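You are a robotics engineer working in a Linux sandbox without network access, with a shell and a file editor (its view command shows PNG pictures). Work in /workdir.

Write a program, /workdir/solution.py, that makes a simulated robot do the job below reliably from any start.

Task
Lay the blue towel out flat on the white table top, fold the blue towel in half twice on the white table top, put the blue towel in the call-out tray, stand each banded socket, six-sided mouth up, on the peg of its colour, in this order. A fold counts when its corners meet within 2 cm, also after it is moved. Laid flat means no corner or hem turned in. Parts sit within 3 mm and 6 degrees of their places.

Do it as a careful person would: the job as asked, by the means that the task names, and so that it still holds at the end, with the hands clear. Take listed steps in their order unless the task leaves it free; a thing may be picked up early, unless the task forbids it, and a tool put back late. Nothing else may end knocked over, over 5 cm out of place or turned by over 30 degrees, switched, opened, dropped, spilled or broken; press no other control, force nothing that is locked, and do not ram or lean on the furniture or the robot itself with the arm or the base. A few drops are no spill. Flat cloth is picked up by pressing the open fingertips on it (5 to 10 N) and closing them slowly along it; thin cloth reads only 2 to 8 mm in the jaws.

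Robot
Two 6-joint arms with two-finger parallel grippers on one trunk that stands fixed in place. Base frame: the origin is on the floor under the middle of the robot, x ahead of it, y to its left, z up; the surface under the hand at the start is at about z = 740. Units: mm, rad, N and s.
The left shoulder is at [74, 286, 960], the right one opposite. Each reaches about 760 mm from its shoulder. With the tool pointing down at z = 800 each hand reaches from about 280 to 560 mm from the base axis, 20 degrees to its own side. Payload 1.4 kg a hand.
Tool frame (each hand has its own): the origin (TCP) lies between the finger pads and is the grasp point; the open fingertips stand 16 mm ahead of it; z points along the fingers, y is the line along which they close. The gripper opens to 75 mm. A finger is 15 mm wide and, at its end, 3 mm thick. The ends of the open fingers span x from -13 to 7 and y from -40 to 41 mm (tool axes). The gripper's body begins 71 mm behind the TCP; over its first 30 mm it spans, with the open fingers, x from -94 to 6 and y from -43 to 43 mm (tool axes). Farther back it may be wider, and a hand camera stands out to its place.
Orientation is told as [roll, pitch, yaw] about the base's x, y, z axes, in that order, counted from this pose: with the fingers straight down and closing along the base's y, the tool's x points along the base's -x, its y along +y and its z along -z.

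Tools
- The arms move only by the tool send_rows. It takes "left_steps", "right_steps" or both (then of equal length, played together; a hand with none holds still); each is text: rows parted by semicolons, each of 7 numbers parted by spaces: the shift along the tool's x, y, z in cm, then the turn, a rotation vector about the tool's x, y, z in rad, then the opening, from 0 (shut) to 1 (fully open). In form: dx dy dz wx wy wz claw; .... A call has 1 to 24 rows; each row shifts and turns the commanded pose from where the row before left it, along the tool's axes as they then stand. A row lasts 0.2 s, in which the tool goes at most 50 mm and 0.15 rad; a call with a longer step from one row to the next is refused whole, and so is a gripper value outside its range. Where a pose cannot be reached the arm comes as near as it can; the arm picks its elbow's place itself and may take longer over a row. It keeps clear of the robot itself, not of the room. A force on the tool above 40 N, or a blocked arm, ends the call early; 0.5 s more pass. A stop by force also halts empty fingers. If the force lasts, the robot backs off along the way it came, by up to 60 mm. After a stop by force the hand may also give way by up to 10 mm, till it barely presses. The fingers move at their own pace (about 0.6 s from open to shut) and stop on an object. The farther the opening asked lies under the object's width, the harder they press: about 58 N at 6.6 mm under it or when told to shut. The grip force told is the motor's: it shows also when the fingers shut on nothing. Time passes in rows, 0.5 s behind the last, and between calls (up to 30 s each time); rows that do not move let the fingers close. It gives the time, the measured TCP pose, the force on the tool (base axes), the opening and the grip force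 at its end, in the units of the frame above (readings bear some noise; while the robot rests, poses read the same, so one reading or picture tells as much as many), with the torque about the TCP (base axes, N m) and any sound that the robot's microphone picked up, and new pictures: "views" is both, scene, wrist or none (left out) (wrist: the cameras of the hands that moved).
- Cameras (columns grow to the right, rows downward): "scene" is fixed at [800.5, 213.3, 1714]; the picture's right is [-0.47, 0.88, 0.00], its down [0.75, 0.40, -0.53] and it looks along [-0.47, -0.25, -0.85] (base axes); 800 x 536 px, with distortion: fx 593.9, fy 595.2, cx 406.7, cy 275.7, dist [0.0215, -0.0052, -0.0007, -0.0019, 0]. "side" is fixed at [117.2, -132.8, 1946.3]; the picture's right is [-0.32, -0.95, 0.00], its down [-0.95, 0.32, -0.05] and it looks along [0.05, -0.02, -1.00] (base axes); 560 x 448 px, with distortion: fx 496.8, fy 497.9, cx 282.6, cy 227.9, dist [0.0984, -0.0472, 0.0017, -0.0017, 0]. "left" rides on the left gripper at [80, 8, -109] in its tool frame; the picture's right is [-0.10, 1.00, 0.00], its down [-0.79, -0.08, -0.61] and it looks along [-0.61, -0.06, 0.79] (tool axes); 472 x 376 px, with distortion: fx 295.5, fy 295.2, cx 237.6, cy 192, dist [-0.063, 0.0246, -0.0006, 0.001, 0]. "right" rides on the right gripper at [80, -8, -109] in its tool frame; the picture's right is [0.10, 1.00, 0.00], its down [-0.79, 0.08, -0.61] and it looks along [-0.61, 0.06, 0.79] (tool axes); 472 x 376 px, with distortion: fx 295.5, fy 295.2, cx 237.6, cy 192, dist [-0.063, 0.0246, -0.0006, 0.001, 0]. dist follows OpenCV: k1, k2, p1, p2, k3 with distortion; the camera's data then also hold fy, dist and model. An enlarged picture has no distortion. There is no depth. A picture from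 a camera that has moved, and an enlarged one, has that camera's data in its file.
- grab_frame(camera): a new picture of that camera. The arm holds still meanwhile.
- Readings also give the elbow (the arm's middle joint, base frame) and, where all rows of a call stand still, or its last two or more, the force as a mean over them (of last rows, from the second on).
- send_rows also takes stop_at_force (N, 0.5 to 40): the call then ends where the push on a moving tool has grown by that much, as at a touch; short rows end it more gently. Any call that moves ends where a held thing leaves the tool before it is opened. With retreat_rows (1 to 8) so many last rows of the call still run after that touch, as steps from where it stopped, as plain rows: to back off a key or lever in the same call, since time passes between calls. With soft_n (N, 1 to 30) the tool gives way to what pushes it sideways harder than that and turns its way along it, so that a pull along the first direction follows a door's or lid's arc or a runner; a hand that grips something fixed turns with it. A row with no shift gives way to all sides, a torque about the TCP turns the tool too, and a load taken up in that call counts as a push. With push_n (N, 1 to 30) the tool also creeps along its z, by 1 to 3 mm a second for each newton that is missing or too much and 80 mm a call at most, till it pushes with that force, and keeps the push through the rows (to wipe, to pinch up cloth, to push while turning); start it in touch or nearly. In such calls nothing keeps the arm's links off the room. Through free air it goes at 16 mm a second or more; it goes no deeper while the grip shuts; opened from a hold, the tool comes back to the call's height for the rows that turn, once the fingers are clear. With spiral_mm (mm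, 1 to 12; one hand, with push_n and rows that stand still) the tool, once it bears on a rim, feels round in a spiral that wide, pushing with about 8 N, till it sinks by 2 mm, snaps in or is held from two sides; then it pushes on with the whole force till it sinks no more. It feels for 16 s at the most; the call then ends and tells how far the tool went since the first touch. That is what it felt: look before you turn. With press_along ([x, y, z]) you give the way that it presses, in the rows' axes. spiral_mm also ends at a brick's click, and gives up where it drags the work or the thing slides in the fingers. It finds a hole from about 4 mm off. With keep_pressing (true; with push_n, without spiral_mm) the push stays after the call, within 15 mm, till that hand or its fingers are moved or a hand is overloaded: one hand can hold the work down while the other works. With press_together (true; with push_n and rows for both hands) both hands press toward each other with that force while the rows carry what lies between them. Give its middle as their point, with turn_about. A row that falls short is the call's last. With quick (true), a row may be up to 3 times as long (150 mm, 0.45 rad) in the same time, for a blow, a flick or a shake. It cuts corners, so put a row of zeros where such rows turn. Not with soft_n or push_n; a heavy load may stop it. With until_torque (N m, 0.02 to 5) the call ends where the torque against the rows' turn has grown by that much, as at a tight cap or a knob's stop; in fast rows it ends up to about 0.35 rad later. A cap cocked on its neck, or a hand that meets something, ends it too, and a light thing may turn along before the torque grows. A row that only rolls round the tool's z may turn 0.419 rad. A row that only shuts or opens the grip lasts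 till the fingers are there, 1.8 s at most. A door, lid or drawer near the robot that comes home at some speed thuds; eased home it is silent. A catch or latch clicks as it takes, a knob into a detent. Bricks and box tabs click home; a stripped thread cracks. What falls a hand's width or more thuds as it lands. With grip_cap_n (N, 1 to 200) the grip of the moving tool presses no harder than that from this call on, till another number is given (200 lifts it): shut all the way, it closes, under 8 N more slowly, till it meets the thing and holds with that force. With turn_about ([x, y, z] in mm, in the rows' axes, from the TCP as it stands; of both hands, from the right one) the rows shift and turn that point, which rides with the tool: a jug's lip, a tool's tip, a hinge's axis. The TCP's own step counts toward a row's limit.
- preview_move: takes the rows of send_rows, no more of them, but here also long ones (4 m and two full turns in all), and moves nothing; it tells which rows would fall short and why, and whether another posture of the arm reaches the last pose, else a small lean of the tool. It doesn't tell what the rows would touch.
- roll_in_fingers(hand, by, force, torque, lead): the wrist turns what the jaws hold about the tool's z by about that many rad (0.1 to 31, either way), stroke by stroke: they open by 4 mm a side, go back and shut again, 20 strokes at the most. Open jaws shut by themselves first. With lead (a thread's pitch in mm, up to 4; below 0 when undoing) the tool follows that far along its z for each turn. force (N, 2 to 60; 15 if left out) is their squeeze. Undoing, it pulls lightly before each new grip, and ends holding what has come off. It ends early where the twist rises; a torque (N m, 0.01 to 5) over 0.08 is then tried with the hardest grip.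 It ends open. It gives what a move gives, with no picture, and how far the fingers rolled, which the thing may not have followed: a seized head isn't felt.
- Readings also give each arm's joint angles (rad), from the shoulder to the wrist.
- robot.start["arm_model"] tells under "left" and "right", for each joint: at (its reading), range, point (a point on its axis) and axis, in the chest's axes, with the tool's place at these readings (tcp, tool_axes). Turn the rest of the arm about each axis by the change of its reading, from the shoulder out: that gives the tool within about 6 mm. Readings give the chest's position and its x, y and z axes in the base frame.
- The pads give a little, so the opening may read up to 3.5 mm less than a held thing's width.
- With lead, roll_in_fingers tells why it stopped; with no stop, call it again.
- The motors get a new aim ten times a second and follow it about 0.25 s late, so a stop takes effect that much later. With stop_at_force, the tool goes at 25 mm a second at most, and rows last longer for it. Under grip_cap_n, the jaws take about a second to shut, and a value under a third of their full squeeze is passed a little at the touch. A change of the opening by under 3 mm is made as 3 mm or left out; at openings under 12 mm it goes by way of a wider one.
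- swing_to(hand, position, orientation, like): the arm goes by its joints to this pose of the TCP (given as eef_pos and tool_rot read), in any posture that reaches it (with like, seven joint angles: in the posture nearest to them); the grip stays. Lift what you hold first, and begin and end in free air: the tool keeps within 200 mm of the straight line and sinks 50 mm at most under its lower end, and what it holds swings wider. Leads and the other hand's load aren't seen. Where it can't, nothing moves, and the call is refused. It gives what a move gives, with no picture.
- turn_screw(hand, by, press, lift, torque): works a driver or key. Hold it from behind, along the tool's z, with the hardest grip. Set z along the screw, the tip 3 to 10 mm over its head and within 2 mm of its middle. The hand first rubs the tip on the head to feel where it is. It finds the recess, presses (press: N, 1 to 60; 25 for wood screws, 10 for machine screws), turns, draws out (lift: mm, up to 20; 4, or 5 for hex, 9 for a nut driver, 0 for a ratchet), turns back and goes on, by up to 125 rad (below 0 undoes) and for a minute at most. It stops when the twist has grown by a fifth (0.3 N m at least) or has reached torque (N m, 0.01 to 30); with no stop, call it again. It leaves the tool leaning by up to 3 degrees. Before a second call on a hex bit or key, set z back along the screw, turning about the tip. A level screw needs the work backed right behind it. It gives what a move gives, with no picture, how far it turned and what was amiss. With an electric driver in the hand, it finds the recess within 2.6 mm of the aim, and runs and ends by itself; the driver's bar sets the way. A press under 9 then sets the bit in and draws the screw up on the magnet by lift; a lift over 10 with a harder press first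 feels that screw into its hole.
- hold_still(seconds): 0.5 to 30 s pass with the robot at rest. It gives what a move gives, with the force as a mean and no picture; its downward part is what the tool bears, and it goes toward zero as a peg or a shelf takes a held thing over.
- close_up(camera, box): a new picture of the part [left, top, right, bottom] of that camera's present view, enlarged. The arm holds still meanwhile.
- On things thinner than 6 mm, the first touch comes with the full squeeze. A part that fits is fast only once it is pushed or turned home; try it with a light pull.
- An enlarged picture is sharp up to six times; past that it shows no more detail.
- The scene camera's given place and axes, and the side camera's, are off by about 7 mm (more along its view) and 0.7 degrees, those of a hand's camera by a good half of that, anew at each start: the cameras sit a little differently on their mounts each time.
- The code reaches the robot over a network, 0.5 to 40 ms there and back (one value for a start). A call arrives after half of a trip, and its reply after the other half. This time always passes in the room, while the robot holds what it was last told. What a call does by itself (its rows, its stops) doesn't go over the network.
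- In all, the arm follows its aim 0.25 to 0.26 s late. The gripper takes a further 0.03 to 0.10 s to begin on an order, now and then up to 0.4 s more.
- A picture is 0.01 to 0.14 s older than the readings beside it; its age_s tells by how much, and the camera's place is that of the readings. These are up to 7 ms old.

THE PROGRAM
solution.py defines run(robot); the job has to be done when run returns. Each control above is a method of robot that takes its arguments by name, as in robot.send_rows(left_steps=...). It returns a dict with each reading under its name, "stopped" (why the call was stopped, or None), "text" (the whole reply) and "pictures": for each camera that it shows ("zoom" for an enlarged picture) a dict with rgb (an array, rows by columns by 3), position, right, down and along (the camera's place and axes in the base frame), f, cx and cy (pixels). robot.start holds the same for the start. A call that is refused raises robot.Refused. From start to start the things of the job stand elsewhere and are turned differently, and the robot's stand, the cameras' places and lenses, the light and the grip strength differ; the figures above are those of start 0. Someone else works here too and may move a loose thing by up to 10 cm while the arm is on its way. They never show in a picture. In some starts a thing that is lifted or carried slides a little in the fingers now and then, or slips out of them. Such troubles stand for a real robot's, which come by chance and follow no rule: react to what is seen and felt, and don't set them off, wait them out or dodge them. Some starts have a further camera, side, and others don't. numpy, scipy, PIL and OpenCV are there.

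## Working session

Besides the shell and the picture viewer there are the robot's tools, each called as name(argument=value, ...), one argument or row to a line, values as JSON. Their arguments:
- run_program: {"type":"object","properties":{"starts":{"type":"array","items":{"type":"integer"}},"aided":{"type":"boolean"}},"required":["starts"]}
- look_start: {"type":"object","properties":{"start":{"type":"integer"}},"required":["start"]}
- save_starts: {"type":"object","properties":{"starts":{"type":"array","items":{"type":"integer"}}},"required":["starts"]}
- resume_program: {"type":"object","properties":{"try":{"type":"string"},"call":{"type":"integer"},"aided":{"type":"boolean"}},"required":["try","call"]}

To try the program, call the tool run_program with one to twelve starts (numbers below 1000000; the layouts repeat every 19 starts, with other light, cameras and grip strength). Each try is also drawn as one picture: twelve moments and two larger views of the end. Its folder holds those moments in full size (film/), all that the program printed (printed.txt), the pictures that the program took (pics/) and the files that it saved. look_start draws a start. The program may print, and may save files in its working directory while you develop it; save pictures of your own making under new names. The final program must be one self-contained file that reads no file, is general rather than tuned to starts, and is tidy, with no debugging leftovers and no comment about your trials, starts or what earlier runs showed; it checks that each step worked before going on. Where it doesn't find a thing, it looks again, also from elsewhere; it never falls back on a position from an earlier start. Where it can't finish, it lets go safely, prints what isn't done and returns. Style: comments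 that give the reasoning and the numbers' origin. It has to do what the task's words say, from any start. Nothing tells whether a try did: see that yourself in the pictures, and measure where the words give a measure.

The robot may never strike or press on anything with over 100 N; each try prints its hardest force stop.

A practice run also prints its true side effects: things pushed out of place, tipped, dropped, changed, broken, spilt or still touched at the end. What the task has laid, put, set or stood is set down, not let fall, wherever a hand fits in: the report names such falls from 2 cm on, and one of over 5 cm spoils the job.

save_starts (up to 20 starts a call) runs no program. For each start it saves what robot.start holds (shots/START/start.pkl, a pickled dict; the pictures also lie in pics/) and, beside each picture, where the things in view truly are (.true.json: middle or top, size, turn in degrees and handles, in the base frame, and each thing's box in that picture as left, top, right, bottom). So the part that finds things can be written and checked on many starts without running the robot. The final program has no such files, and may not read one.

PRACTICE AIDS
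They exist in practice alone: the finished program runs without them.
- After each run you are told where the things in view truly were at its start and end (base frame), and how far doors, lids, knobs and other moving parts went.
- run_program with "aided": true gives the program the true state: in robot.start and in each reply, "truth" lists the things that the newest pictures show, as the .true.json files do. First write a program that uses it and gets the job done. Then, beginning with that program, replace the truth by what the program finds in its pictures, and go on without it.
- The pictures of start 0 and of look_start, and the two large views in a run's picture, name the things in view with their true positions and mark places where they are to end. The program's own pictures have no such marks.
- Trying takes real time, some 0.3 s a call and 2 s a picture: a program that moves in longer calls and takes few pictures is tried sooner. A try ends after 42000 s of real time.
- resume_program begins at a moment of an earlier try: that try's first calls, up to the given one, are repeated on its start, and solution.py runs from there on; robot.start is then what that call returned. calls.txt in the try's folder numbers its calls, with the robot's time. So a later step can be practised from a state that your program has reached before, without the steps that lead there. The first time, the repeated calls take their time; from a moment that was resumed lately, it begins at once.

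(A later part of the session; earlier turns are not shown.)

```bash
cd /workdir && wc -l src/*.py && ls dev | head -150 | tr '\n' ' ' && ls | head -30
```

```text
   148 src/10_geometry.py
    80 src/20_view.py
   306 src/30_rig.py
   268 src/40_rail.py
    78 src/45_table.py
   184 src/50_outline.py
   222 src/60_towel.py
   314 src/62_lay.py
   290 src/64_fold.py
   203 src/70_sight.py
   308 src/72_sockets.py
   231 src/74_handle.py
    98 src/80_job.py
  2730 total
c2.py cal1.py cal2.py cal3.py cal4.py core.py crop.py d1.py d2.py d3.py debug.py dog.py f1.py f2.py flat.py kin.py lay.py lay2.py lay3.py lay4.py lg.sh lib0.py m.py mock.py off.py old2_64_fold.py old3_64_fold.py old_64_fold.py own.py p10.py p11.py p12.py p13.py p14.py p15.py p16.py p17.py p18.py p19.py p20.py p21.py p22.py p23.py p24.py p25.py p26.py p27.py p28.py p29.py p30.py p31.py p32.py p33.py p34.py p35.py p36.py p37.py p38.py p39.py p40.py p41.py p42.py p43.py p44.py p45.py p46.py p6.py p7.py p8.py p9.py packs.py pc.py probe1.py probe2.py probe3.py probe4.py probe5.py q.py shear.py sheet.py short.py sn.sh snaps.sh strip.py sub.py t1.py t10.py t11.py t12.py t13.py t14.py t15.py t16.py t17.py t18.py t19.py t2.py t20.py t21.py t22.py t23.py t24.py t25.py t26.py t27.py t28.py t29.py t3.py t30.py t30b.sh t31.py t32.py t33.py t34.py t35.py t36.py t37.py t4.py t40.py t41.py t42.py t43.py t44.py t45.py t46.py t5.py t50.py t51.py t52.py t53.py t54.py t55.py t56.py t57.py t58.py t59.py t6.py t60.py t61.py t62.py t63.py t64.py t65.py t66.py t67.py t68.py t69.py t7.py t70.py t71.py NOTES.md
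build.sh
dev
pics
runs
shots
solution.py
src
start0
tmp
```

```bash
cd /workdir && cat src/62_lay.py
```

```text
# ----------------------------------------------------------------------------------------------
# Laying the towel out flat
# ----------------------------------------------------------------------------------------------

BITE = 18.0      # how far over its tip a hanging corner is taken
TIP_Z = 1030.0   # just over the shoulders, where level fingers reach freely
HANG_Z = 1500.0  # from here the longest hang ends at TIP_Z
GRIP_INSET = 19.0  # from a side hem to the middle of the pinch
LONGEST_HEM_SPAN = TOWEL_LONG - 4  # hands that stand farther apart hold a diagonal
CURLED, TURNED_IN = 8.0, 12.5  # by how much a corner falls short of the hems' crossing; the least that folds over is 15 mm
DROP = TOWEL_SHORT - HELD  # how far the towel hangs under a pinched long hem


class Laying(Cloth):
    """Hangs the towel from a long hem and draws it onto the table, till it lies flat.

    What hung lowest comes to lie cleanly. So the towel is first drawn outward, which leaves
    clean corners on the near side, and then by those toward the robot.
    """

    def __init__(self, shop):
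        super().__init__(shop)
        self.known_corner = None
        self.random = np.random.default_rng(0)  # varies the choice of corner, so that a failure is not repeated

    def lay_out(self, anew):
        """Returns the flat towel's outline. With `anew`, it is not left as it lies even if that is flat."""
        lane, tries, last, area, turn_over = self.lane, 0, None, 0.0, None
        while not self.shop.out_of_time():
            outlines = self.survey()
            outline, gain = outlines[0], outlines[0].area / TOWEL_AREA - area
            area += gain
            box, short_by, blunt = self.flaws(outline)
            if area > 0.93:
                turn_over = self.lies_on_wrong_face(outline) and not self.shop.out_of_time(0.5)
            log('flat? short by %s area %.3f blunt %s turn %s' % (fmt(short_by), area, fmt(blunt), turn_over))
            keep = not (anew or turn_over)
            if keep and self.is_flat(outline, TURNED_IN if last == 'pressed' else CURLED):
                return outline
            if keep and last != 'pressed' and self.is_flat(outline, 25):
                for k in np.flatnonzero(blunt >= CURLED):
                    self.press_corner(outline, box[k], unit(unit(box[k - 1] - box[k]) + unit(box[k - 3] - box[k])))
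                last = 'pressed'
                continue
            anew, far_good = False, abs(short_by[2]) < 13 and blunt[2:].max() < 17
            ends = [outline.extreme(-lane.out + way * lane.side) for way in (-1, 1)]
            if far_good and not turn_over and area > 0.86 and (last == 'inward' or last == 'wiped' and gain > 0.01):
                self.smooth_near_hem(outline, ends)
                last = 'wiped'
                continue
            open_enough = (area > 0.55 and dist(*ends) > 0.72 * TOWEL_LONG
                           or last == 'outward' and area > 0.45 and dist(*ends) > 0.88 * TOWEL_LONG)
            grips = [self.plan_pinch(outline, hand, end, heading(ends[1] - ends[0])) for hand, end in zip(HANDS, ends)] \
                if open_enough and tries < 3 else [None]
            if all(grips):
                corners = self.likely_corners(outlines)
                sharp = all(any(dist(c.point, end) < 12 and c.trust > 0.2 for c in corners) for end in ends)
                log('near hem', fmt(ends), '%.0f' % dist(*ends), last, sharp)
                span = self.pinch_corners({hand: (end, *grip[1:]) for hand, end, grip in zip(HANDS, ends, grips)}) \
                    and self.hang(DROP + 70, taut=abs(dist(*ends) - TOWEL_LONG) < 8)
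                whole_hem = span and abs(span + 2 * GRIP_INSET - TOWEL_LONG) < 25
                tries += 0.3 if whole_hem else 1
                inward = whole_hem and not turn_over and (last == 'outward' or last == 'wiped' and sharp and far_good)
            else:
                tries, inward, turn_over = 0, False, None
                span = self.take_any_corner(outlines) and self.take_lowest_corner() and self.take_long_hem()
            last = 'inward' if inward else 'outward'
            log('LAY', last, span)
            if not (span and (self.lay_inward(span) if inward else self.lay_outward(span))):
                last = turn_over = None
                self.put_down()
            elif not inward and turn_over is not None:  # laying it outward turns the towel over
                turn_over = not turn_over
        raise GiveUp('the towel would not lie flat')

    def lies_on_wrong_face(self, outline):
        """One of the towel's diagonals is 5 to 25 mm shorter than the other, and its corners curl up once they have
        been creased. The near left corner ends on top of the packet, so it must not be one of these."""
        box = outline.rectangle(self.lane.side)
        from_left, from_right = (np.ptp(outline.rim @ unit(box[k + 2] - box[k])) for k in (0, 1))
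        log('diagonals %.1f' % (from_left - from_right))
        return from_left < from_right - 3.5

    def flaws(self, outline):
        """The corners from the near left on, how short the sides are and how blunt the corners.
        A hem turned in makes a side short, a corner turned in leaves it blunt."""
        box = outline.rectangle(self.lane.side)
        return box, np.tile([TOWEL_LONG, TOWEL_SHORT], 2) - dist(box, np.roll(box, -1, 0)), dist(box[:, None], outline.rim).min(1)

    def is_flat(self, outline, bluntest=TURNED_IN):
        _, short_by, blunt = self.flaws(outline)
        return outline.area > 0.975 * TOWEL_AREA and np.abs(short_by).max() < 10 and blunt.max() < bluntest

    def press_corner(self, outline, corner, inward):
        """A corner that was creased stands up. The shut fingers find the cloth's height, skim out over the corner and press it down."""
        rig, first, last = self.rig, corner + 40 * inward, corner + 6 * inward
        choices = [(abs(lean) + abs(turn) / 2, hand, aim(yaw, lean)) for hand in HANDS for turn in (0, 0.5, -0.5, 1.0, -1.0)
                   for yaw in heading(inward) + turn + np.array([-0.5, 0.5]) * np.pi
                   for lean in [rig.least_lean(hand, [first, last, first + 100 * UP], yaw)] if lean is not None]
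        if not (choices and self.shop.free_for_fingers(np.array([first, last])).all()):
            return
        _, hand, R = min(choices, key=lambda choice: choice[0])
        exact = self.aim_at(outline, {hand: (first, R)}, 100)
        if exact and self.touch_down(exact, 0.0, WIPE_FORCE):
            tip = rig.tip(hand) + 6 * UP
            rig.move({hand: [(tip, R), (tip + last - first, R)]}, speed=SLOW)
            rig.set_jaws(hand, [0] * 10, **self.pressing([hand], PINCH_FORCE))
            rig.shift(hand, 50 * UP, speed=120)
        log('pressed corner', hand, fmt(corner))
        rig.park([hand])

    def smooth_near_hem(self, outline, ends):
        """Wipes out what the pinches have left of their ridges. Near the chest, the fingers tilt to stay clear of it."""
        rig, lane, poses = self.rig, self.lane, {}
        room = np.clip(min(self.shop.edge.depth(ends).min() - 10, ((ends - lane.origin) @ lane.out).min() + 12), 0, 35)
        for hand, end in zip(HANDS, ends):
            spot = outline.pinch_spot(end, aim(heading(lane.side)), 0, INSET, self.shop.free_for_fingers)
            if spot is None:
                return
            axes = [trailing(aim(heading(lane.side), lean), lane.out, tilt) for lean in np.arange(0, 0.85, 0.1) for tilt in (0, 0.2, 0.4, 0.6)]
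            R = next((R for R in axes if all(rig.room(hand, spot - step * lane.out, R) > 0.06 for step in (0, room))), None)
            poses[hand] = None if R is None else self.aim_at_corner(hand, end, spot, R, 0, INSET - 2)
            if poses[hand] is None:
                return
        if self.touch_down(poses, 0.0, WIPE_FORCE):
            self.wipe([(room / 8, 2.5, 0)] * 8)

    def likely_corners(self, outlines):
        """The first outline's corners. One that lies on the table is in the same place in all views."""
        corners = outlines[0].corners()
        for other in outlines[1:]:
            seconds = other.corners()
            for corner in corners:
                same = [c.trust for c in seconds if dist(c.point, corner.point) < 12]
                corner.trust = (corner.trust + max(same, default=0.0)) / 2
        return corners

    def take_any_corner(self, outlines):
        """The right hand pinches what looks most like a corner; the nearer it is, the longer the towel hangs.

        What it cannot reach, the left hand takes, so as to put it down in the lane.
        """
        outline, corners = outlines[0], self.likely_corners(outlines)
        for hand in ('right', 'left'):
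            choices = []
            for corner in corners:
                grip = self.plan_pinch(outline, hand, corner.point, heading(corner.point - outline.middle) + np.pi / 2)
                if grip:
                    known = self.known_corner is not None and dist(corner.point, self.known_corner) < 45
                    worth = corner.trust + known + dist(corner.point, outline.middle) / 300 - grip[0] / 200 + self.random.uniform(0, 0.2)
                    choices.append((worth, corner.point, *grip[1:]))
            if choices:
                self.known_corner = None
                return self.pinch_corners({hand: max(choices, key=lambda choice: choice[0])[1:]}) and hand == 'right'
        return False

    def hanging_place(self):
        """A spot over the lane that is far enough from both shoulders for level fingers."""
        spots = np.array([self.lane.place(out, side) for out in range(100, 300, 20) for side in range(0, 400, 20)])
        cost = (np.abs(dist(spots, SHOULDER['left']) - 590) + 2 * np.maximum(320 - dist(spots, SHOULDER['right']), 0)
                + 2 * np.maximum(dist(spots, SHOULDER['right']) - 400, 0) + np.maximum(150 - self.shop.gap(spots), 0))
        return spots[cost.argmin()]

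    def take_lowest_corner(self):
        """Wherever the towel hangs from, its lowest point is a corner. The left hand takes that in the air."""
        rig, place = self.rig, self.hanging_place()
        yaw = heading(place - SHOULDER['right'])
        clear = 200 if self.lane.gap(rig.tip('right')) < 30 else LONGEST_HANG
        if not self.carry({'right': [rig.within_reach('right', at_height(rig.tip('right'), TABLE_Z + clear), rig.axes('right')),
                                     (at_height(place, max(1200, TABLE_Z + clear)), aim(yaw, 1.1)), (at_height(place, HANG_Z), aim(yaw, 1.95))]}, speed=200):
            return False
        yaw = heading(place - SHOULDER['left'])
        lowest = at_height(place, TIP_Z)
        for _ in range(4):
            rig.jaws['left'] = FULL_OPENING
            held, views = rig.tip('right'), []
            for turn, back in ((0, 220), (-0.6, 190), (0.5, 190), (0, 90)):
                lean = 1.5 if back > 100 else 1.6 + max(lowest[2] - 1020, 0) / 550
                R = aim(yaw + (-0.1 if turn > 0 else turn), lean)  # facing it from the right, the wrist would meet the post
                rig.move({'left': rig.way_to('left', lowest - back * aim(yaw + turn, lean)[:, 2], R)}, speed=240, rest=1)
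                views.append(rig.look('left'))
                if turn >= 0:
                    lowest = lowest_point(views, held, lambda view, points: rig.clear_of_fingers('left', view, points))
                if not self.holds('right'):
                    return False
                too_high = 200 if lowest is None else min(lowest[2] - TIP_Z, 200)
                if too_high > 90 and held[2] > HANG_Z - 30:  # a short hang is lowered to the left hand
                    self.carry({'right': [(held - too_high * UP, rig.axes('right'))]}, speed=150)
                    lowest = at_height(place, TIP_Z)
                    break
                if lowest is None:
                    return False
            else:
                log('lowest', fmt(lowest)); true_corners()
                rig.go('left', lowest + BITE * UP + 26 * R[:, 2], R, speed=100, rest=1)
                rig.set_jaws('left', [50, 25, 0, 0, 0])
                if self.holds('left'):
                    return True
                rig.jaws['left'] = FULL_OPENING
                rig.shift('left', -130 * R[:, 2])
        return False

    def take_long_hem(self):
        """The left hand keeps its corner while the right one moves to the other end of its long hem.

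        Held by a diagonal, the towel lies down as two triangles. The long hem must be the upper
        one's, since what lies on a hem stays draped over it when it is lifted; laying the towel
        outward instead puts the other triangle on top. Returns the hands' span.
        """
        rig, lane = self.rig, self.lane
        span = self.hang(DROP + 100)
        for _ in range(3):
            # Under a diagonal the side corners hang 170 to 250 mm deep.
            if not (span and self.carry(self.hem_poses(span, [(lane.depth, 290), (lane.depth, 255), (lane.depth - 150, 170), (60, 30), (40, 20)]), speed=130)):
                return None
            self.middle = lane.place(TOWEL_SHORT / 2, span / 2)
            outline, corner = self.free_hem_end(rig.tip('right'), 0.8)
            if corner is None and outline.area > 0.65 * TOWEL_AREA:  # it was the hem already
                return self.hang(DROP + 130)
            if corner is None and span > 330:
                if not (self.carry(self.hem_poses(span, [(60, 200), (15, 290)]), speed=170)
                        and self.carry(self.hem_poses(span, [(15, 255), (170, 165), (300, 30), (320, 20)],
                                                      [(15, 255), (110, 190), (150, 110), (150, 100)]), speed=130)):
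                    return None
                released = rig.tip('right')
                self.let_go(['right'])
                rig.park(['right'])
                outline, corner = self.free_hem_end(released, 0.5)
            else:
                self.let_go(['right'])
            grip = corner is not None and self.plan_pinch(outline, 'right', corner, heading(corner - rig.tip('left')))
            if not (grip and self.pinch_corners({'right': (corner, *grip[1:])})):
                break
            span = self.hang(DROP + 130)
            if not span or span < LONGEST_HEM_SPAN:
                return span
        else:
            return None
        # The kept corner is a true one. Hung from that next time, the towel comes down by a diagonal.
        if self.carry({'left': rig.carry_poses('left', [lane.place(70, 0, 2 * SET_DOWN)], heading(lane.side))}, speed=100):
            self.known_corner = rig.tip('left')
            self.let_go(['left'])
        return None

    def free_hem_end(self, other, evidence):
        """An outline and a corner in it, away from the `other` one, from which a long hem runs uncovered to the left hand."""
        held = self.rig.tip('left')
        outlines = self.survey(park=False)
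        choices = [(outline.hem_evidence(corner.point, held), corner.trust, outline, corner.point)
                   for outline in outlines for corner in outline.corners()
                   if 0.75 < np.linalg.norm(corner.point - held) / TOWEL_LONG < 1.03 and dist(corner.point, other) > 150]
        log('hem ends', ' '.join('%s %.2f %.2f' % (fmt(c[3]), c[0], c[1]) for c in choices))
        choices = [choice for choice in choices if choice[0] > evidence]
        return max(choices, key=lambda choice: choice[0] + choice[1] / 2)[2:] if choices else (outlines[0], None)

    def hang(self, up, taut=False):
        """Lifts the towel between the hands and pulls it taut. Returns their span, or None if it slipped."""
        rig = self.rig
        span = np.linalg.norm(rig.tip('right') - rig.tip('left')) - (0 if taut else 10)
        ends = self.hem_poses(span, [(150, up)])
        rise = max(TABLE_Z + 190 - min(rig.tip(hand)[2] for hand in HANDS), 0)
        if not self.carry({hand: [rig.within_reach(hand, rig.tip(hand) + rise * UP, rig.axes(hand))] + ends[hand] for hand in HANDS}, speed=170):
            return None
        if not all(rig.reached(hand, ends[hand][0][0]) for hand in HANDS) and not self.carry(ends):
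            return None
        span = span if taut else self.stretch()
        log('span', span); rig.look('scene'); true_corners()
        return span

    def stretch(self):
        """The right hand creeps away till the cloth is taut. The push is told beyond the joints'
        friction, which would set off a stop by force at once."""
        rig, span = self.rig, 0.0
        while all(map(self.holds, HANDS)):
            line = rig.tip('right') - rig.tip('left')
            if np.linalg.norm(line) < span + 12 or np.linalg.norm(line) > TOWEL_DIAGONAL:
                return np.linalg.norm(line) - 12  # this much the pull has stretched it
            span = np.linalg.norm(line)
            rig.set_jaws('right', [0] * 12, push_n=4.0, press_along=(rig.axes('right').T @ unit(line)).tolist())
        return None

    def lay_outward(self, span):
        """The lower hem meets the table on a gentle slope, which turns it backward wherever it hangs
        between 170 and 260 mm deep. How the held hem lands does not matter."""
        last = min(self.lane.depth - 40, 290)
        if not self.carry(self.hem_poses(span, [(10, 310), (10, 265), (145, 170), (last, 75), (last - 40, 20)]), speed=130):
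            return False
        self.let_go(HANDS)
        self.middle = self.lane.place(TOWEL_SHORT / 2, span / 2)
        return True

    def lay_inward(self, span):
        """Draws the towel toward the robot. The hem hangs over the pinch's ridge like a flap; sinking
        a little backward at the end turns it forward, under the leading fingertips."""
        first = self.lane.depth
        last = max(first - 290, 90)  # the near hem ends 90 mm nearer than this
        touch = first - last - 190  # the rest of the way lays the hanging length down
        way = [(first, DROP + 40), (first, DROP + 18), (first - touch, DROP - 30), (last + 40, 62), (last, 50)]
        if not self.carry(self.hem_poses(span, way), speed=130):
            return False
        down = self.hem_poses(span, [(last + 15, SET_DOWN)])
        for hand, [(tip, R)] in down.items():  # the leading fingertip goes a little lower, so that it surely draws the hem
            lean = self.rig.least_lean(hand, [tip, tip - 50 * self.lane.out], yaw_of(R))
            down[hand] = [(tip, R if lean is None else trailing(aim(yaw_of(R), lean), -self.lane.out, 0.07))]
        if not self.carry(down, speed=SLOW):
            return False
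        # The fingertips press on the cloth and open, the trailing ones at rest; then they wipe the ridge flat.
        opening = PINCH_OPENING + 8
        self.rig.set_jaws(HANDS, [0] * 8, **self.pressing(HANDS, WIPE_FORCE + 0.5))
        self.wipe([(opening / 16, 0, opening * k / 8) for k in range(1, 9)] + [(5, 1.5, opening)] * 8)
        self.middle = self.lane.place(TOWEL_SHORT / 2, span / 2)
        return True
```

```bash
cd /workdir && cat src/60_towel.py src/80_job.py
```

```text
# ----------------------------------------------------------------------------------------------
# Taking hold of the towel and letting it go
# ----------------------------------------------------------------------------------------------

PINCH_OPENING = 48.0  # the towel is stiff: between fingers much closer than 40 mm it does not buckle up
PINCH_FORCE = 7.0     # the task asks for 5 to 10 N
WIPE_FORCE = 2.5      # enough to draw the whole towel along
INSET = 9.0           # of the fingertips from the outline
HELD = INSET + 1.5 + PINCH_OPENING  # from the hem to where the cloth leaves the inner finger
SET_DOWN = 8.0        # height of the fingers' ends over the cloth's bed when they let go
SLOW = 60.0           # mm/s near things: the arm stops 0.25 s late, and at this pace stays well under 100 N
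ARM_GAP = 60.0
LONGEST_HANG = 500.0  # held this high near a corner, the towel clears the tray and the sockets


class Cloth:
    def __init__(self, shop):
        self.shop, self.rig, self.lane = shop, shop.rig, shop.lane
        self.middle = shop.lane.place(TOWEL_SHORT / 2, 100)

    def survey(self, park=True):
        """The towel's outlines in the fixed cameras, the one seen most from above first."""
        rig, shop = self.rig, self.shop
        if park:
            rig.park()
        for half in (340, 520):
            square = [self.middle + (x, y, 0) for x in (-half, half) for y in (-half, half)]
            views = [rig.look_at(name, square) for name in rig.fixed]
            outlines = [o for o in (Outline(view, self.middle, half + 100, shop.rail.covers) for view in views) if o.found]
            whole = [o for o in outlines if self.in_full_view(o)]
            if whole or not park:
                break
        outlines = sorted(whole or outlines, key=lambda o: -unit(o.view.p - o.middle)[2])
        if not outlines:
            raise GiveUp('the towel was not found')
        self.middle = outlines[0].middle
        return outlines

    def in_full_view(self, outline):
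        arms = np.vstack([self.rig.body(hand, *self.rig.pose(hand)) for hand in HANDS])
        view, rim = outline.view, outline.rim[::10]
        sights = (rim - view.p) / np.linalg.norm(rim - view.p, axis=1, keepdims=True)
        return view.shows(rim, 3).all() and np.linalg.norm(np.cross(sights[:, None], arms - view.p), axis=-1).min() > 40

    def holds(self, hand):
        return self.rig.jaws[hand] == 0 and self.rig.opening(hand) > 0.7  # empty jaws read 0, cloth 1.3 mm or more

    def plan_pinch(self, outline, hand, corner, yaw):
        """Cost, spot and tool axes of the best pinch at a corner, or None if it is out of reach.

        The ridge should run along `yaw`, where the cloth will be pulled taut; it then leaves no pleat.
        """
        rig, best = self.rig, None
        for turn in (0, 0.25, -0.25, 0.5, -0.5, 0.8, -0.8, 1.2, -1.2, 1.57):
            for flip in (0, np.pi):
                cost = 40 * abs(turn) + 8 * flip
                spot = outline.pinch_spot(corner, aim(yaw + turn), PINCH_OPENING, INSET, self.shop.free_for_fingers)
                if spot is None or (best and cost + dist(spot, corner) >= best[0]):
                    continue
                deeper = spot + np.outer(range(0, 41 if chest_gap(spot) < 110 else 1, 10), AHEAD)  # next to the chest, it may have to be
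                spot, lean = next(((spot, lean) for spot in deeper
                                   for lean in [rig.least_lean(hand, [spot, spot + 40 * UP], yaw + turn + flip)] if lean is not None), (None, None))
                if spot is None:
                    continue
                R = aim(yaw + turn + flip, lean)
                cost += dist(spot, corner) + 25 * abs(lean)
                if (best is None or cost < best[0]) and min(rig.arm_gap({hand: (spot + up * UP, R)}) for up in (0, 65, 130)) > ARM_GAP:
                    best = cost, spot, R
        return best

    def hover(self, hand, spot, R, height):
        """Brings the open hand over a spot. Returns its camera's view, or None if it did not get there."""
        rig = self.rig
        rig.jaws[hand] = FULL_OPENING
        over = rig.within_reach(hand, at_height(spot, TABLE_Z) + height * R[:, 2] / R[2, 2], R)
        rig.move({hand: rig.way_to(hand, *over)}, speed=240, rest=1)
        return rig.look(hand) if rig.reached(hand, over[0]) else None

    def aim_at_corner(self, hand, corner, spot, R, opening, inset):
        """The hand's own camera settles the last millimetres. None if the towel no longer lies as it was seen."""
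        view = self.hover(hand, spot, R, 65)
        near = view and Outline(view, spot, 130, self.shop.rail.covers, least_area=1200)
        exact = near.pinch_spot(corner, R, opening, inset, self.shop.free_for_fingers) if near and near.found else None
        pose = exact is not None and self.rig.within_reach(hand, at_height(exact, self.shop.bed(exact)), R, margin=0.04)
        return pose if pose and dist(pose[0], spot) < max(30, 0.65 * opening) else None

    def pinch_corners(self, grips):
        """Takes the cloth at corners: {hand: (corner, spot, axes)}. Where layers lie on each other, it takes a wider and firmer pinch."""
        for opening, inset, force in ((PINCH_OPENING, INSET, PINCH_FORCE), (56.0, 14.0, 10.0), (72.0, 12.0, 15.0)):
            poses = {}
            for hand in [hand for hand in grips if not self.holds(hand)]:
                poses[hand] = self.aim_at_corner(hand, *grips[hand], opening, inset)
                if poses[hand] is None:
                    return False
            if not poses or self.close_on(poses, opening, force):
                return True
        return False

    def aim_at(self, outline, poses, height):
        """Corrects poses on the flat or folded towel by the hands' cameras, which see its hems from `height`.
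        None if the towel no longer lies as it was seen."""
        exact = {}
        for hand, (spot, R) in poses.items():
            view = self.hover(hand, spot, R, height / R[2, 2] ** 2)  # a leaning camera sees the table only far ahead
            spot = view and outline.as_seen(spot, view, lambda points: self.rig.clear_of_fingers(hand, view, points))
            if spot is None:
                return None
            exact[hand] = at_height(spot, TABLE_Z), R
        return exact

    def pressing(self, hands, force):
        down = unit(sum(self.rig.axes(hand).T @ -UP for hand in hands))
        return dict(push_n=force, press_along=down.tolist())

    def slide_jaws(self, hands, opening, force, motion=lambda a, b: np.zeros(6)):
        """Opens or shuts fingertips that press on the cloth, 6 mm a row. `motion` gives the hand's shift
        and turn in the base's axes while the opening goes from a to b."""
        rig = self.rig
        rig.jaws.update({hand: opening for hand in hands})
        for _ in range(5):  # a ridge that buckles between the fingers can pass for a loss and end the call
            now = max(rig.opening(hand) for hand in hands)
            openings = np.r_[np.linspace(now, opening, int(abs(opening - now) / 6) + 2), [opening] * 3]
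            rows = {hand: [] for hand in hands}
            for hand in hands:
                R = rig.axes(hand)
                for a, b in zip(openings, openings[1:]):
                    shift, turn = np.split(motion(a, b), 2)
                    rows[hand].append(np.r_[R.T @ shift / 10, R.T @ turn, a / FULL_OPENING])  # the arm lags the jaws by a row
                    R = rot(turn) @ R
            if LOST not in (rig.send(rows, **self.pressing(hands, force)) or ''):
                break

    def touch_down(self, poses, opening, force, thick=2.0):
        rig, hands = self.rig, list(poses)
        rig.jaws.update({hand: opening for hand in hands})
        for height, speed in ((45, 150), (thick + 12, SLOW), (thick + 5, SLOW)):  # each step makes good what the last one fell short of
            goals = {hand: [(spot + height * UP, R)] for hand, (spot, R) in poses.items()}
            if rig.move(goals, speed=speed) or not all(rig.reached(hand, goals[hand][0][0]) for hand in hands):
                return False
        for hand in hands:
            rig.set_jaws(hand, [opening] * 8, **self.pressing([hand], force))
        return True

    def close_on(self, poses, opening=PINCH_OPENING, force=PINCH_FORCE, thick=2.0, **motion):
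        if not self.touch_down(poses, opening, force, thick):
            return False
        rig = self.rig
        self.slide_jaws(list(poses), 0, force, **motion)
        return self.carry({hand: [(at_height(rig.tip(hand), spot[2] + 25 + thick), rig.axes(hand) if motion else R)]
                           for hand, (spot, R) in poses.items()}, speed=100)

    def carry(self, paths, **options):
        """Moves hands that hold cloth. Tells whether they got there and all still hold it."""
        for attempt in range(6):
            stopped = self.rig.move(paths, **options)
            if not (stopped and (LOST in stopped or stopped == FELL_SHORT and attempt < 2) and all(map(self.holds, paths))):
                break
            # A ridge that settles in the jaws can pass for a loss and end the call; go on from there.
            passed = min(np.linalg.norm([pose[0] - self.rig.tip(hand) for pose in path], axis=1).argmin() for hand, path in paths.items())
            paths = {hand: path[passed:] for hand, path in paths.items()}
        return not stopped and all(map(self.holds, paths))

    def let_go(self, hands, along=np.zeros(3), opening=PINCH_OPENING):
        """Opens the fingers. Moving by half the opening meanwhile keeps the trailing finger at rest;
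        a tilted hand also rises, or its lower finger would sink onto the cloth and drag it."""
        rig = self.rig
        rig.jaws.update({hand: opening for hand in hands})
        rig.move({hand: [(rig.tip(hand) + (along + abs(rig.axes(hand)[2, 1]) * UP) * opening / 2, rig.axes(hand))] for hand in hands}, speed=SLOW, rest=2)
        rig.shift(hands, UP * 50, speed=120)

    def back_off(self, hand):
        """Opens the fingers and draws them out of the cloth the way they point."""
        self.rig.set_jaws(hand, [30] * 2)
        self.rig.shift(hand, -90 * self.rig.axes(hand)[:, 2], speed=120)

    def wipe(self, steps):
        """Both hands press lightly on the near corners and draw them toward the robot and apart.

        A step is (toward, apart, opening). Pressing harder, the fingertips would stick to the table.
        """
        rig, lane = self.rig, self.lane
        rig.jaws.update({hand: steps[-1][2] for hand in HANDS})
        rig.send({hand: [np.r_[rig.axes(hand).T @ (way * apart * lane.side - near * lane.out) / 10, 0, 0, 0, gap / FULL_OPENING]
                         for near, apart, gap in steps] for hand, way in zip(HANDS, (-1, 1))}, **self.pressing(HANDS, WIPE_FORCE))
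        rig.move({hand: [(rig.tip(hand) + by, rig.axes(hand)) for by in (20 * UP, 60 * UP + 20 * lane.out)] for hand in HANDS}, speed=120)

    def put_down(self):
        """Draws whatever is still held onto the lane in a line, so that nothing falls and no heap forms."""
        rig, lane = self.rig, self.lane
        if all(map(self.holds, HANDS)) and np.linalg.norm(rig.tip('left') - rig.tip('right')) < 220:  # too close to move side by side
            self.back_off('left')
        hands = [hand for hand in HANDS if self.holds(hand)]
        rig.park([hand for hand in HANDS if hand not in hands])
        for _ in range(2 if hands else 0):
            paths = {}
            for hand in hands:
                tip, way = rig.tip(hand), []
                if tip[2] > TABLE_Z + 60 or lane.gap(tip) > 30:
                    side = np.clip((tip - lane.origin) @ lane.side, 15, TOWEL_LONG)
                    first, last = (side, side) if len(hands) == 2 else (60, 400) if hand == 'right' else (120, 15)
                    high = np.clip(tip[2] - TABLE_Z, 220 if lane.gap(tip) < 30 else LONGEST_HANG, LONGEST_HANG)
                    way = [at_height(tip, TABLE_Z + high), lane.place(240, first, high), lane.place(240, first, min(high, 380))]
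                    tip = lane.place(60, last)
                paths[hand] = rig.carry_poses(hand, way + [at_height(tip, CLOTH_Z + 2 * SET_DOWN)], yaw_of(rig.axes(hand)))
            if self.carry(paths, speed=150) or all(rig.tip(hand)[2] < TABLE_Z + 60 for hand in hands if self.holds(hand)):
                break
        if hands:
            self.let_go(hands)
            self.middle = lane.place(TOWEL_SHORT / 2, TOWEL_LONG / 2)

    def hem_poses(self, span, way, left_way=None):
        """Poses that lead the hem between the hands along (out, up) over the lane; the left end may lag."""
        rig, lane, inset = self.rig, self.lane, 15.0
        line = rig.tip('right') - rig.tip('left')
        turn = wrap(heading(lane.side) - heading(line)) if dist(line, [0, 0]) > 150 else 0.0
        left_way = left_way or way
        sides = np.sqrt(span ** 2 - (np.subtract(way, left_way) ** 2).sum(1))
        return {'left': rig.carry_poses('left', [lane.place(out, inset, up) for out, up in left_way], heading(lane.side)),
                'right': rig.carry_poses('right', [lane.place(out, inset + side, up) for (out, up), side in zip(way, sides)],
                                         yaw_of(rig.axes('right')) + turn)}


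# ----------------------------------------------------------------------------------------------
# The job
# ----------------------------------------------------------------------------------------------

TIME_LIMIT = 3000.0


class Shop:
    """What is known of the workplace: the tray, the table's edge, the sockets and the towel's lane."""

    def __init__(self, rig, calibration):
        self.rig, self.rail = rig, calibration.rail
        self.edge = TableEdge(self.rail, [fitted for name, _, fitted, _ in calibration.sightings if name in HANDS]
                              + [self.rail.seen_from(view) for view in rig.fixed.values()])
        self.sockets = {}
        self.lane = None
        self.bay_filling = 0.0
        rig.ground = self.ground

    def gap(self, points, but=None):
        """Distance on the table to the tray or the nearest socket's side."""
        gaps = [self.rail.tray_gap(points)] + [dist(points, place) - 14 for k, place in self.sockets.items() if k != but]
        return np.min(gaps, 0)

    def ground(self, points):
        """Height of what stands near the points."""
        heights = [np.where(self.rail.tray_gap(points) < 25, RAIL_Z + PEG_HEIGHT - 1, TABLE_Z)]
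        heights += [np.where(dist(points, place) < 39, place[2] + HALF_LENGTH + 1, TABLE_Z) for place in self.sockets.values()]
        return np.max(heights, 0)

    def out_of_time(self, share=1.0):
        return self.rig.reply['clock'] > share * TIME_LIMIT

    def follow_tray(self):
        """Checks in the fixed cameras whether the tray has been moved, and notes its new place if so."""
        rail, fits = self.rail, []
        for name in self.rig.fixed:
            view = self.rig.look_at(name, rail.place([(x, y, 0) for x in (-140, 120) for y in (-260, 260)]))
            score, found = search_rail(view, rail.origin, 120, rail.yaw + np.radians(np.arange(-30, 31, 3)))
            fit, shift, turn = Sight(view, found.origin).fit_rail(found, found.origin, 200)
            log('tray', name, '%.2f %.2f' % (score, fit), fmt(found.origin + shift - rail.origin, 1), '%.3f' % (found.yaw + turn - rail.yaw))
            if score > 0.2 and fit > 0.2:
                fits.append((fit, Rail(*(found.origin + shift)[:2], found.yaw + turn)))
        if fits and all(dist(found.place(PEGS), rail.place(PEGS)).max() > 6 for _, found in fits):
            self.rail = max(fits, key=lambda fit: fit[0])[1]

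    def into_bay(self):
        """The bay's long axis, pointing away from the lane."""
        return self.rail.R[:, 1] * np.sign(self.rail.R[:, 1] @ (self.rail.origin - self.lane.place(0, TOWEL_LONG / 2)))

    def free_for_fingers(self, points):
        in_bay = (np.abs(self.rail.local(points) - BAY_CENTRE)[..., :2] < BAY_HALF - 15).all(-1)
        return in_bay | (self.gap(points) > 20) & (self.edge.depth(points) > 8) & (chest_gap(at_height(points, 800)) > 10)

    def bed(self, points):
        """Height of what a thing at the points rests on: the table, the rail, or the bay's floor and what is in it."""
        on_rail = self.rail.local(points)[..., 0] < BAY_CENTRE[0] - BAY_HALF[0]
        return np.where(self.rail.tray_gap(points) > 0, TABLE_Z, np.where(on_rail, RAIL_Z, TABLE_Z + 4 + self.bay_filling))


def clear_lane(shop, sockets):
    """Chooses the towel's lane, and moves aside the sockets that the towel would sweep over."""
    sockets.survey(range(9))
    shop.lane = lane = Lane(shop.rail, shop.edge, shop.sockets.values())
    corners = [lane.place(out, side) for out in (0, lane.depth - 30) for side in (0, TOWEL_DIAGONAL)]
    corners.append(shop.rail.place(BAY_CENTRE) - BAY_HALF[1] * shop.into_bay())
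    swept = cv2.convexHull(np.float32(np.vstack([Cloth(shop).survey()[0].rim, corners])[:, :2]))
    sockets.clear(lambda place, margin: -cv2.pointPolygonTest(swept, (float(place[0]), float(place[1])), True) < SOCKET_BERTH + margin)


def let_go_safely(rig):
    """Lowers whatever is still held till it rests, and takes the hands away."""
    for hand in HANDS:
        if rig.jaws[hand] == 0 and rig.opening(hand) > 0.7:
            rig.go(hand, at_height(rig.tip(hand), min(rig.tip(hand)[2], CARRY_Z + HALF_LENGTH)), speed=100)
            rig.set_jaws(hand, [0] * 20, push_n=2.0, press_along=(rig.axes(hand).T @ -UP).tolist())
            rig.set_jaws(hand, [PINCH_OPENING] * 3)
    rig.park()


def run(robot):
    rig = Rig(robot)
    undone = 'the towel is not folded in the tray, and the sockets are not on their pegs'
    try:
        calibration = Calibration(rig)
        calibration.run()
        shop = Shop(rig, calibration)
        sockets = Sockets(shop)
        clear_lane(shop, sockets)
        Towel(shop).fold_into_tray()
        undone, shop.bay_filling = 'not all sockets are on their pegs', 10.0
        missing = sockets.stand_all()
        print('Not done: no socket stands on the peg for ' + ', '.join(missing) if missing else 'The job is done.')
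    except (GiveUp, robot.Refused) as reason:
        print('Not done: %s (%s).' % (undone, reason))
    let_go_safely(rig)
```

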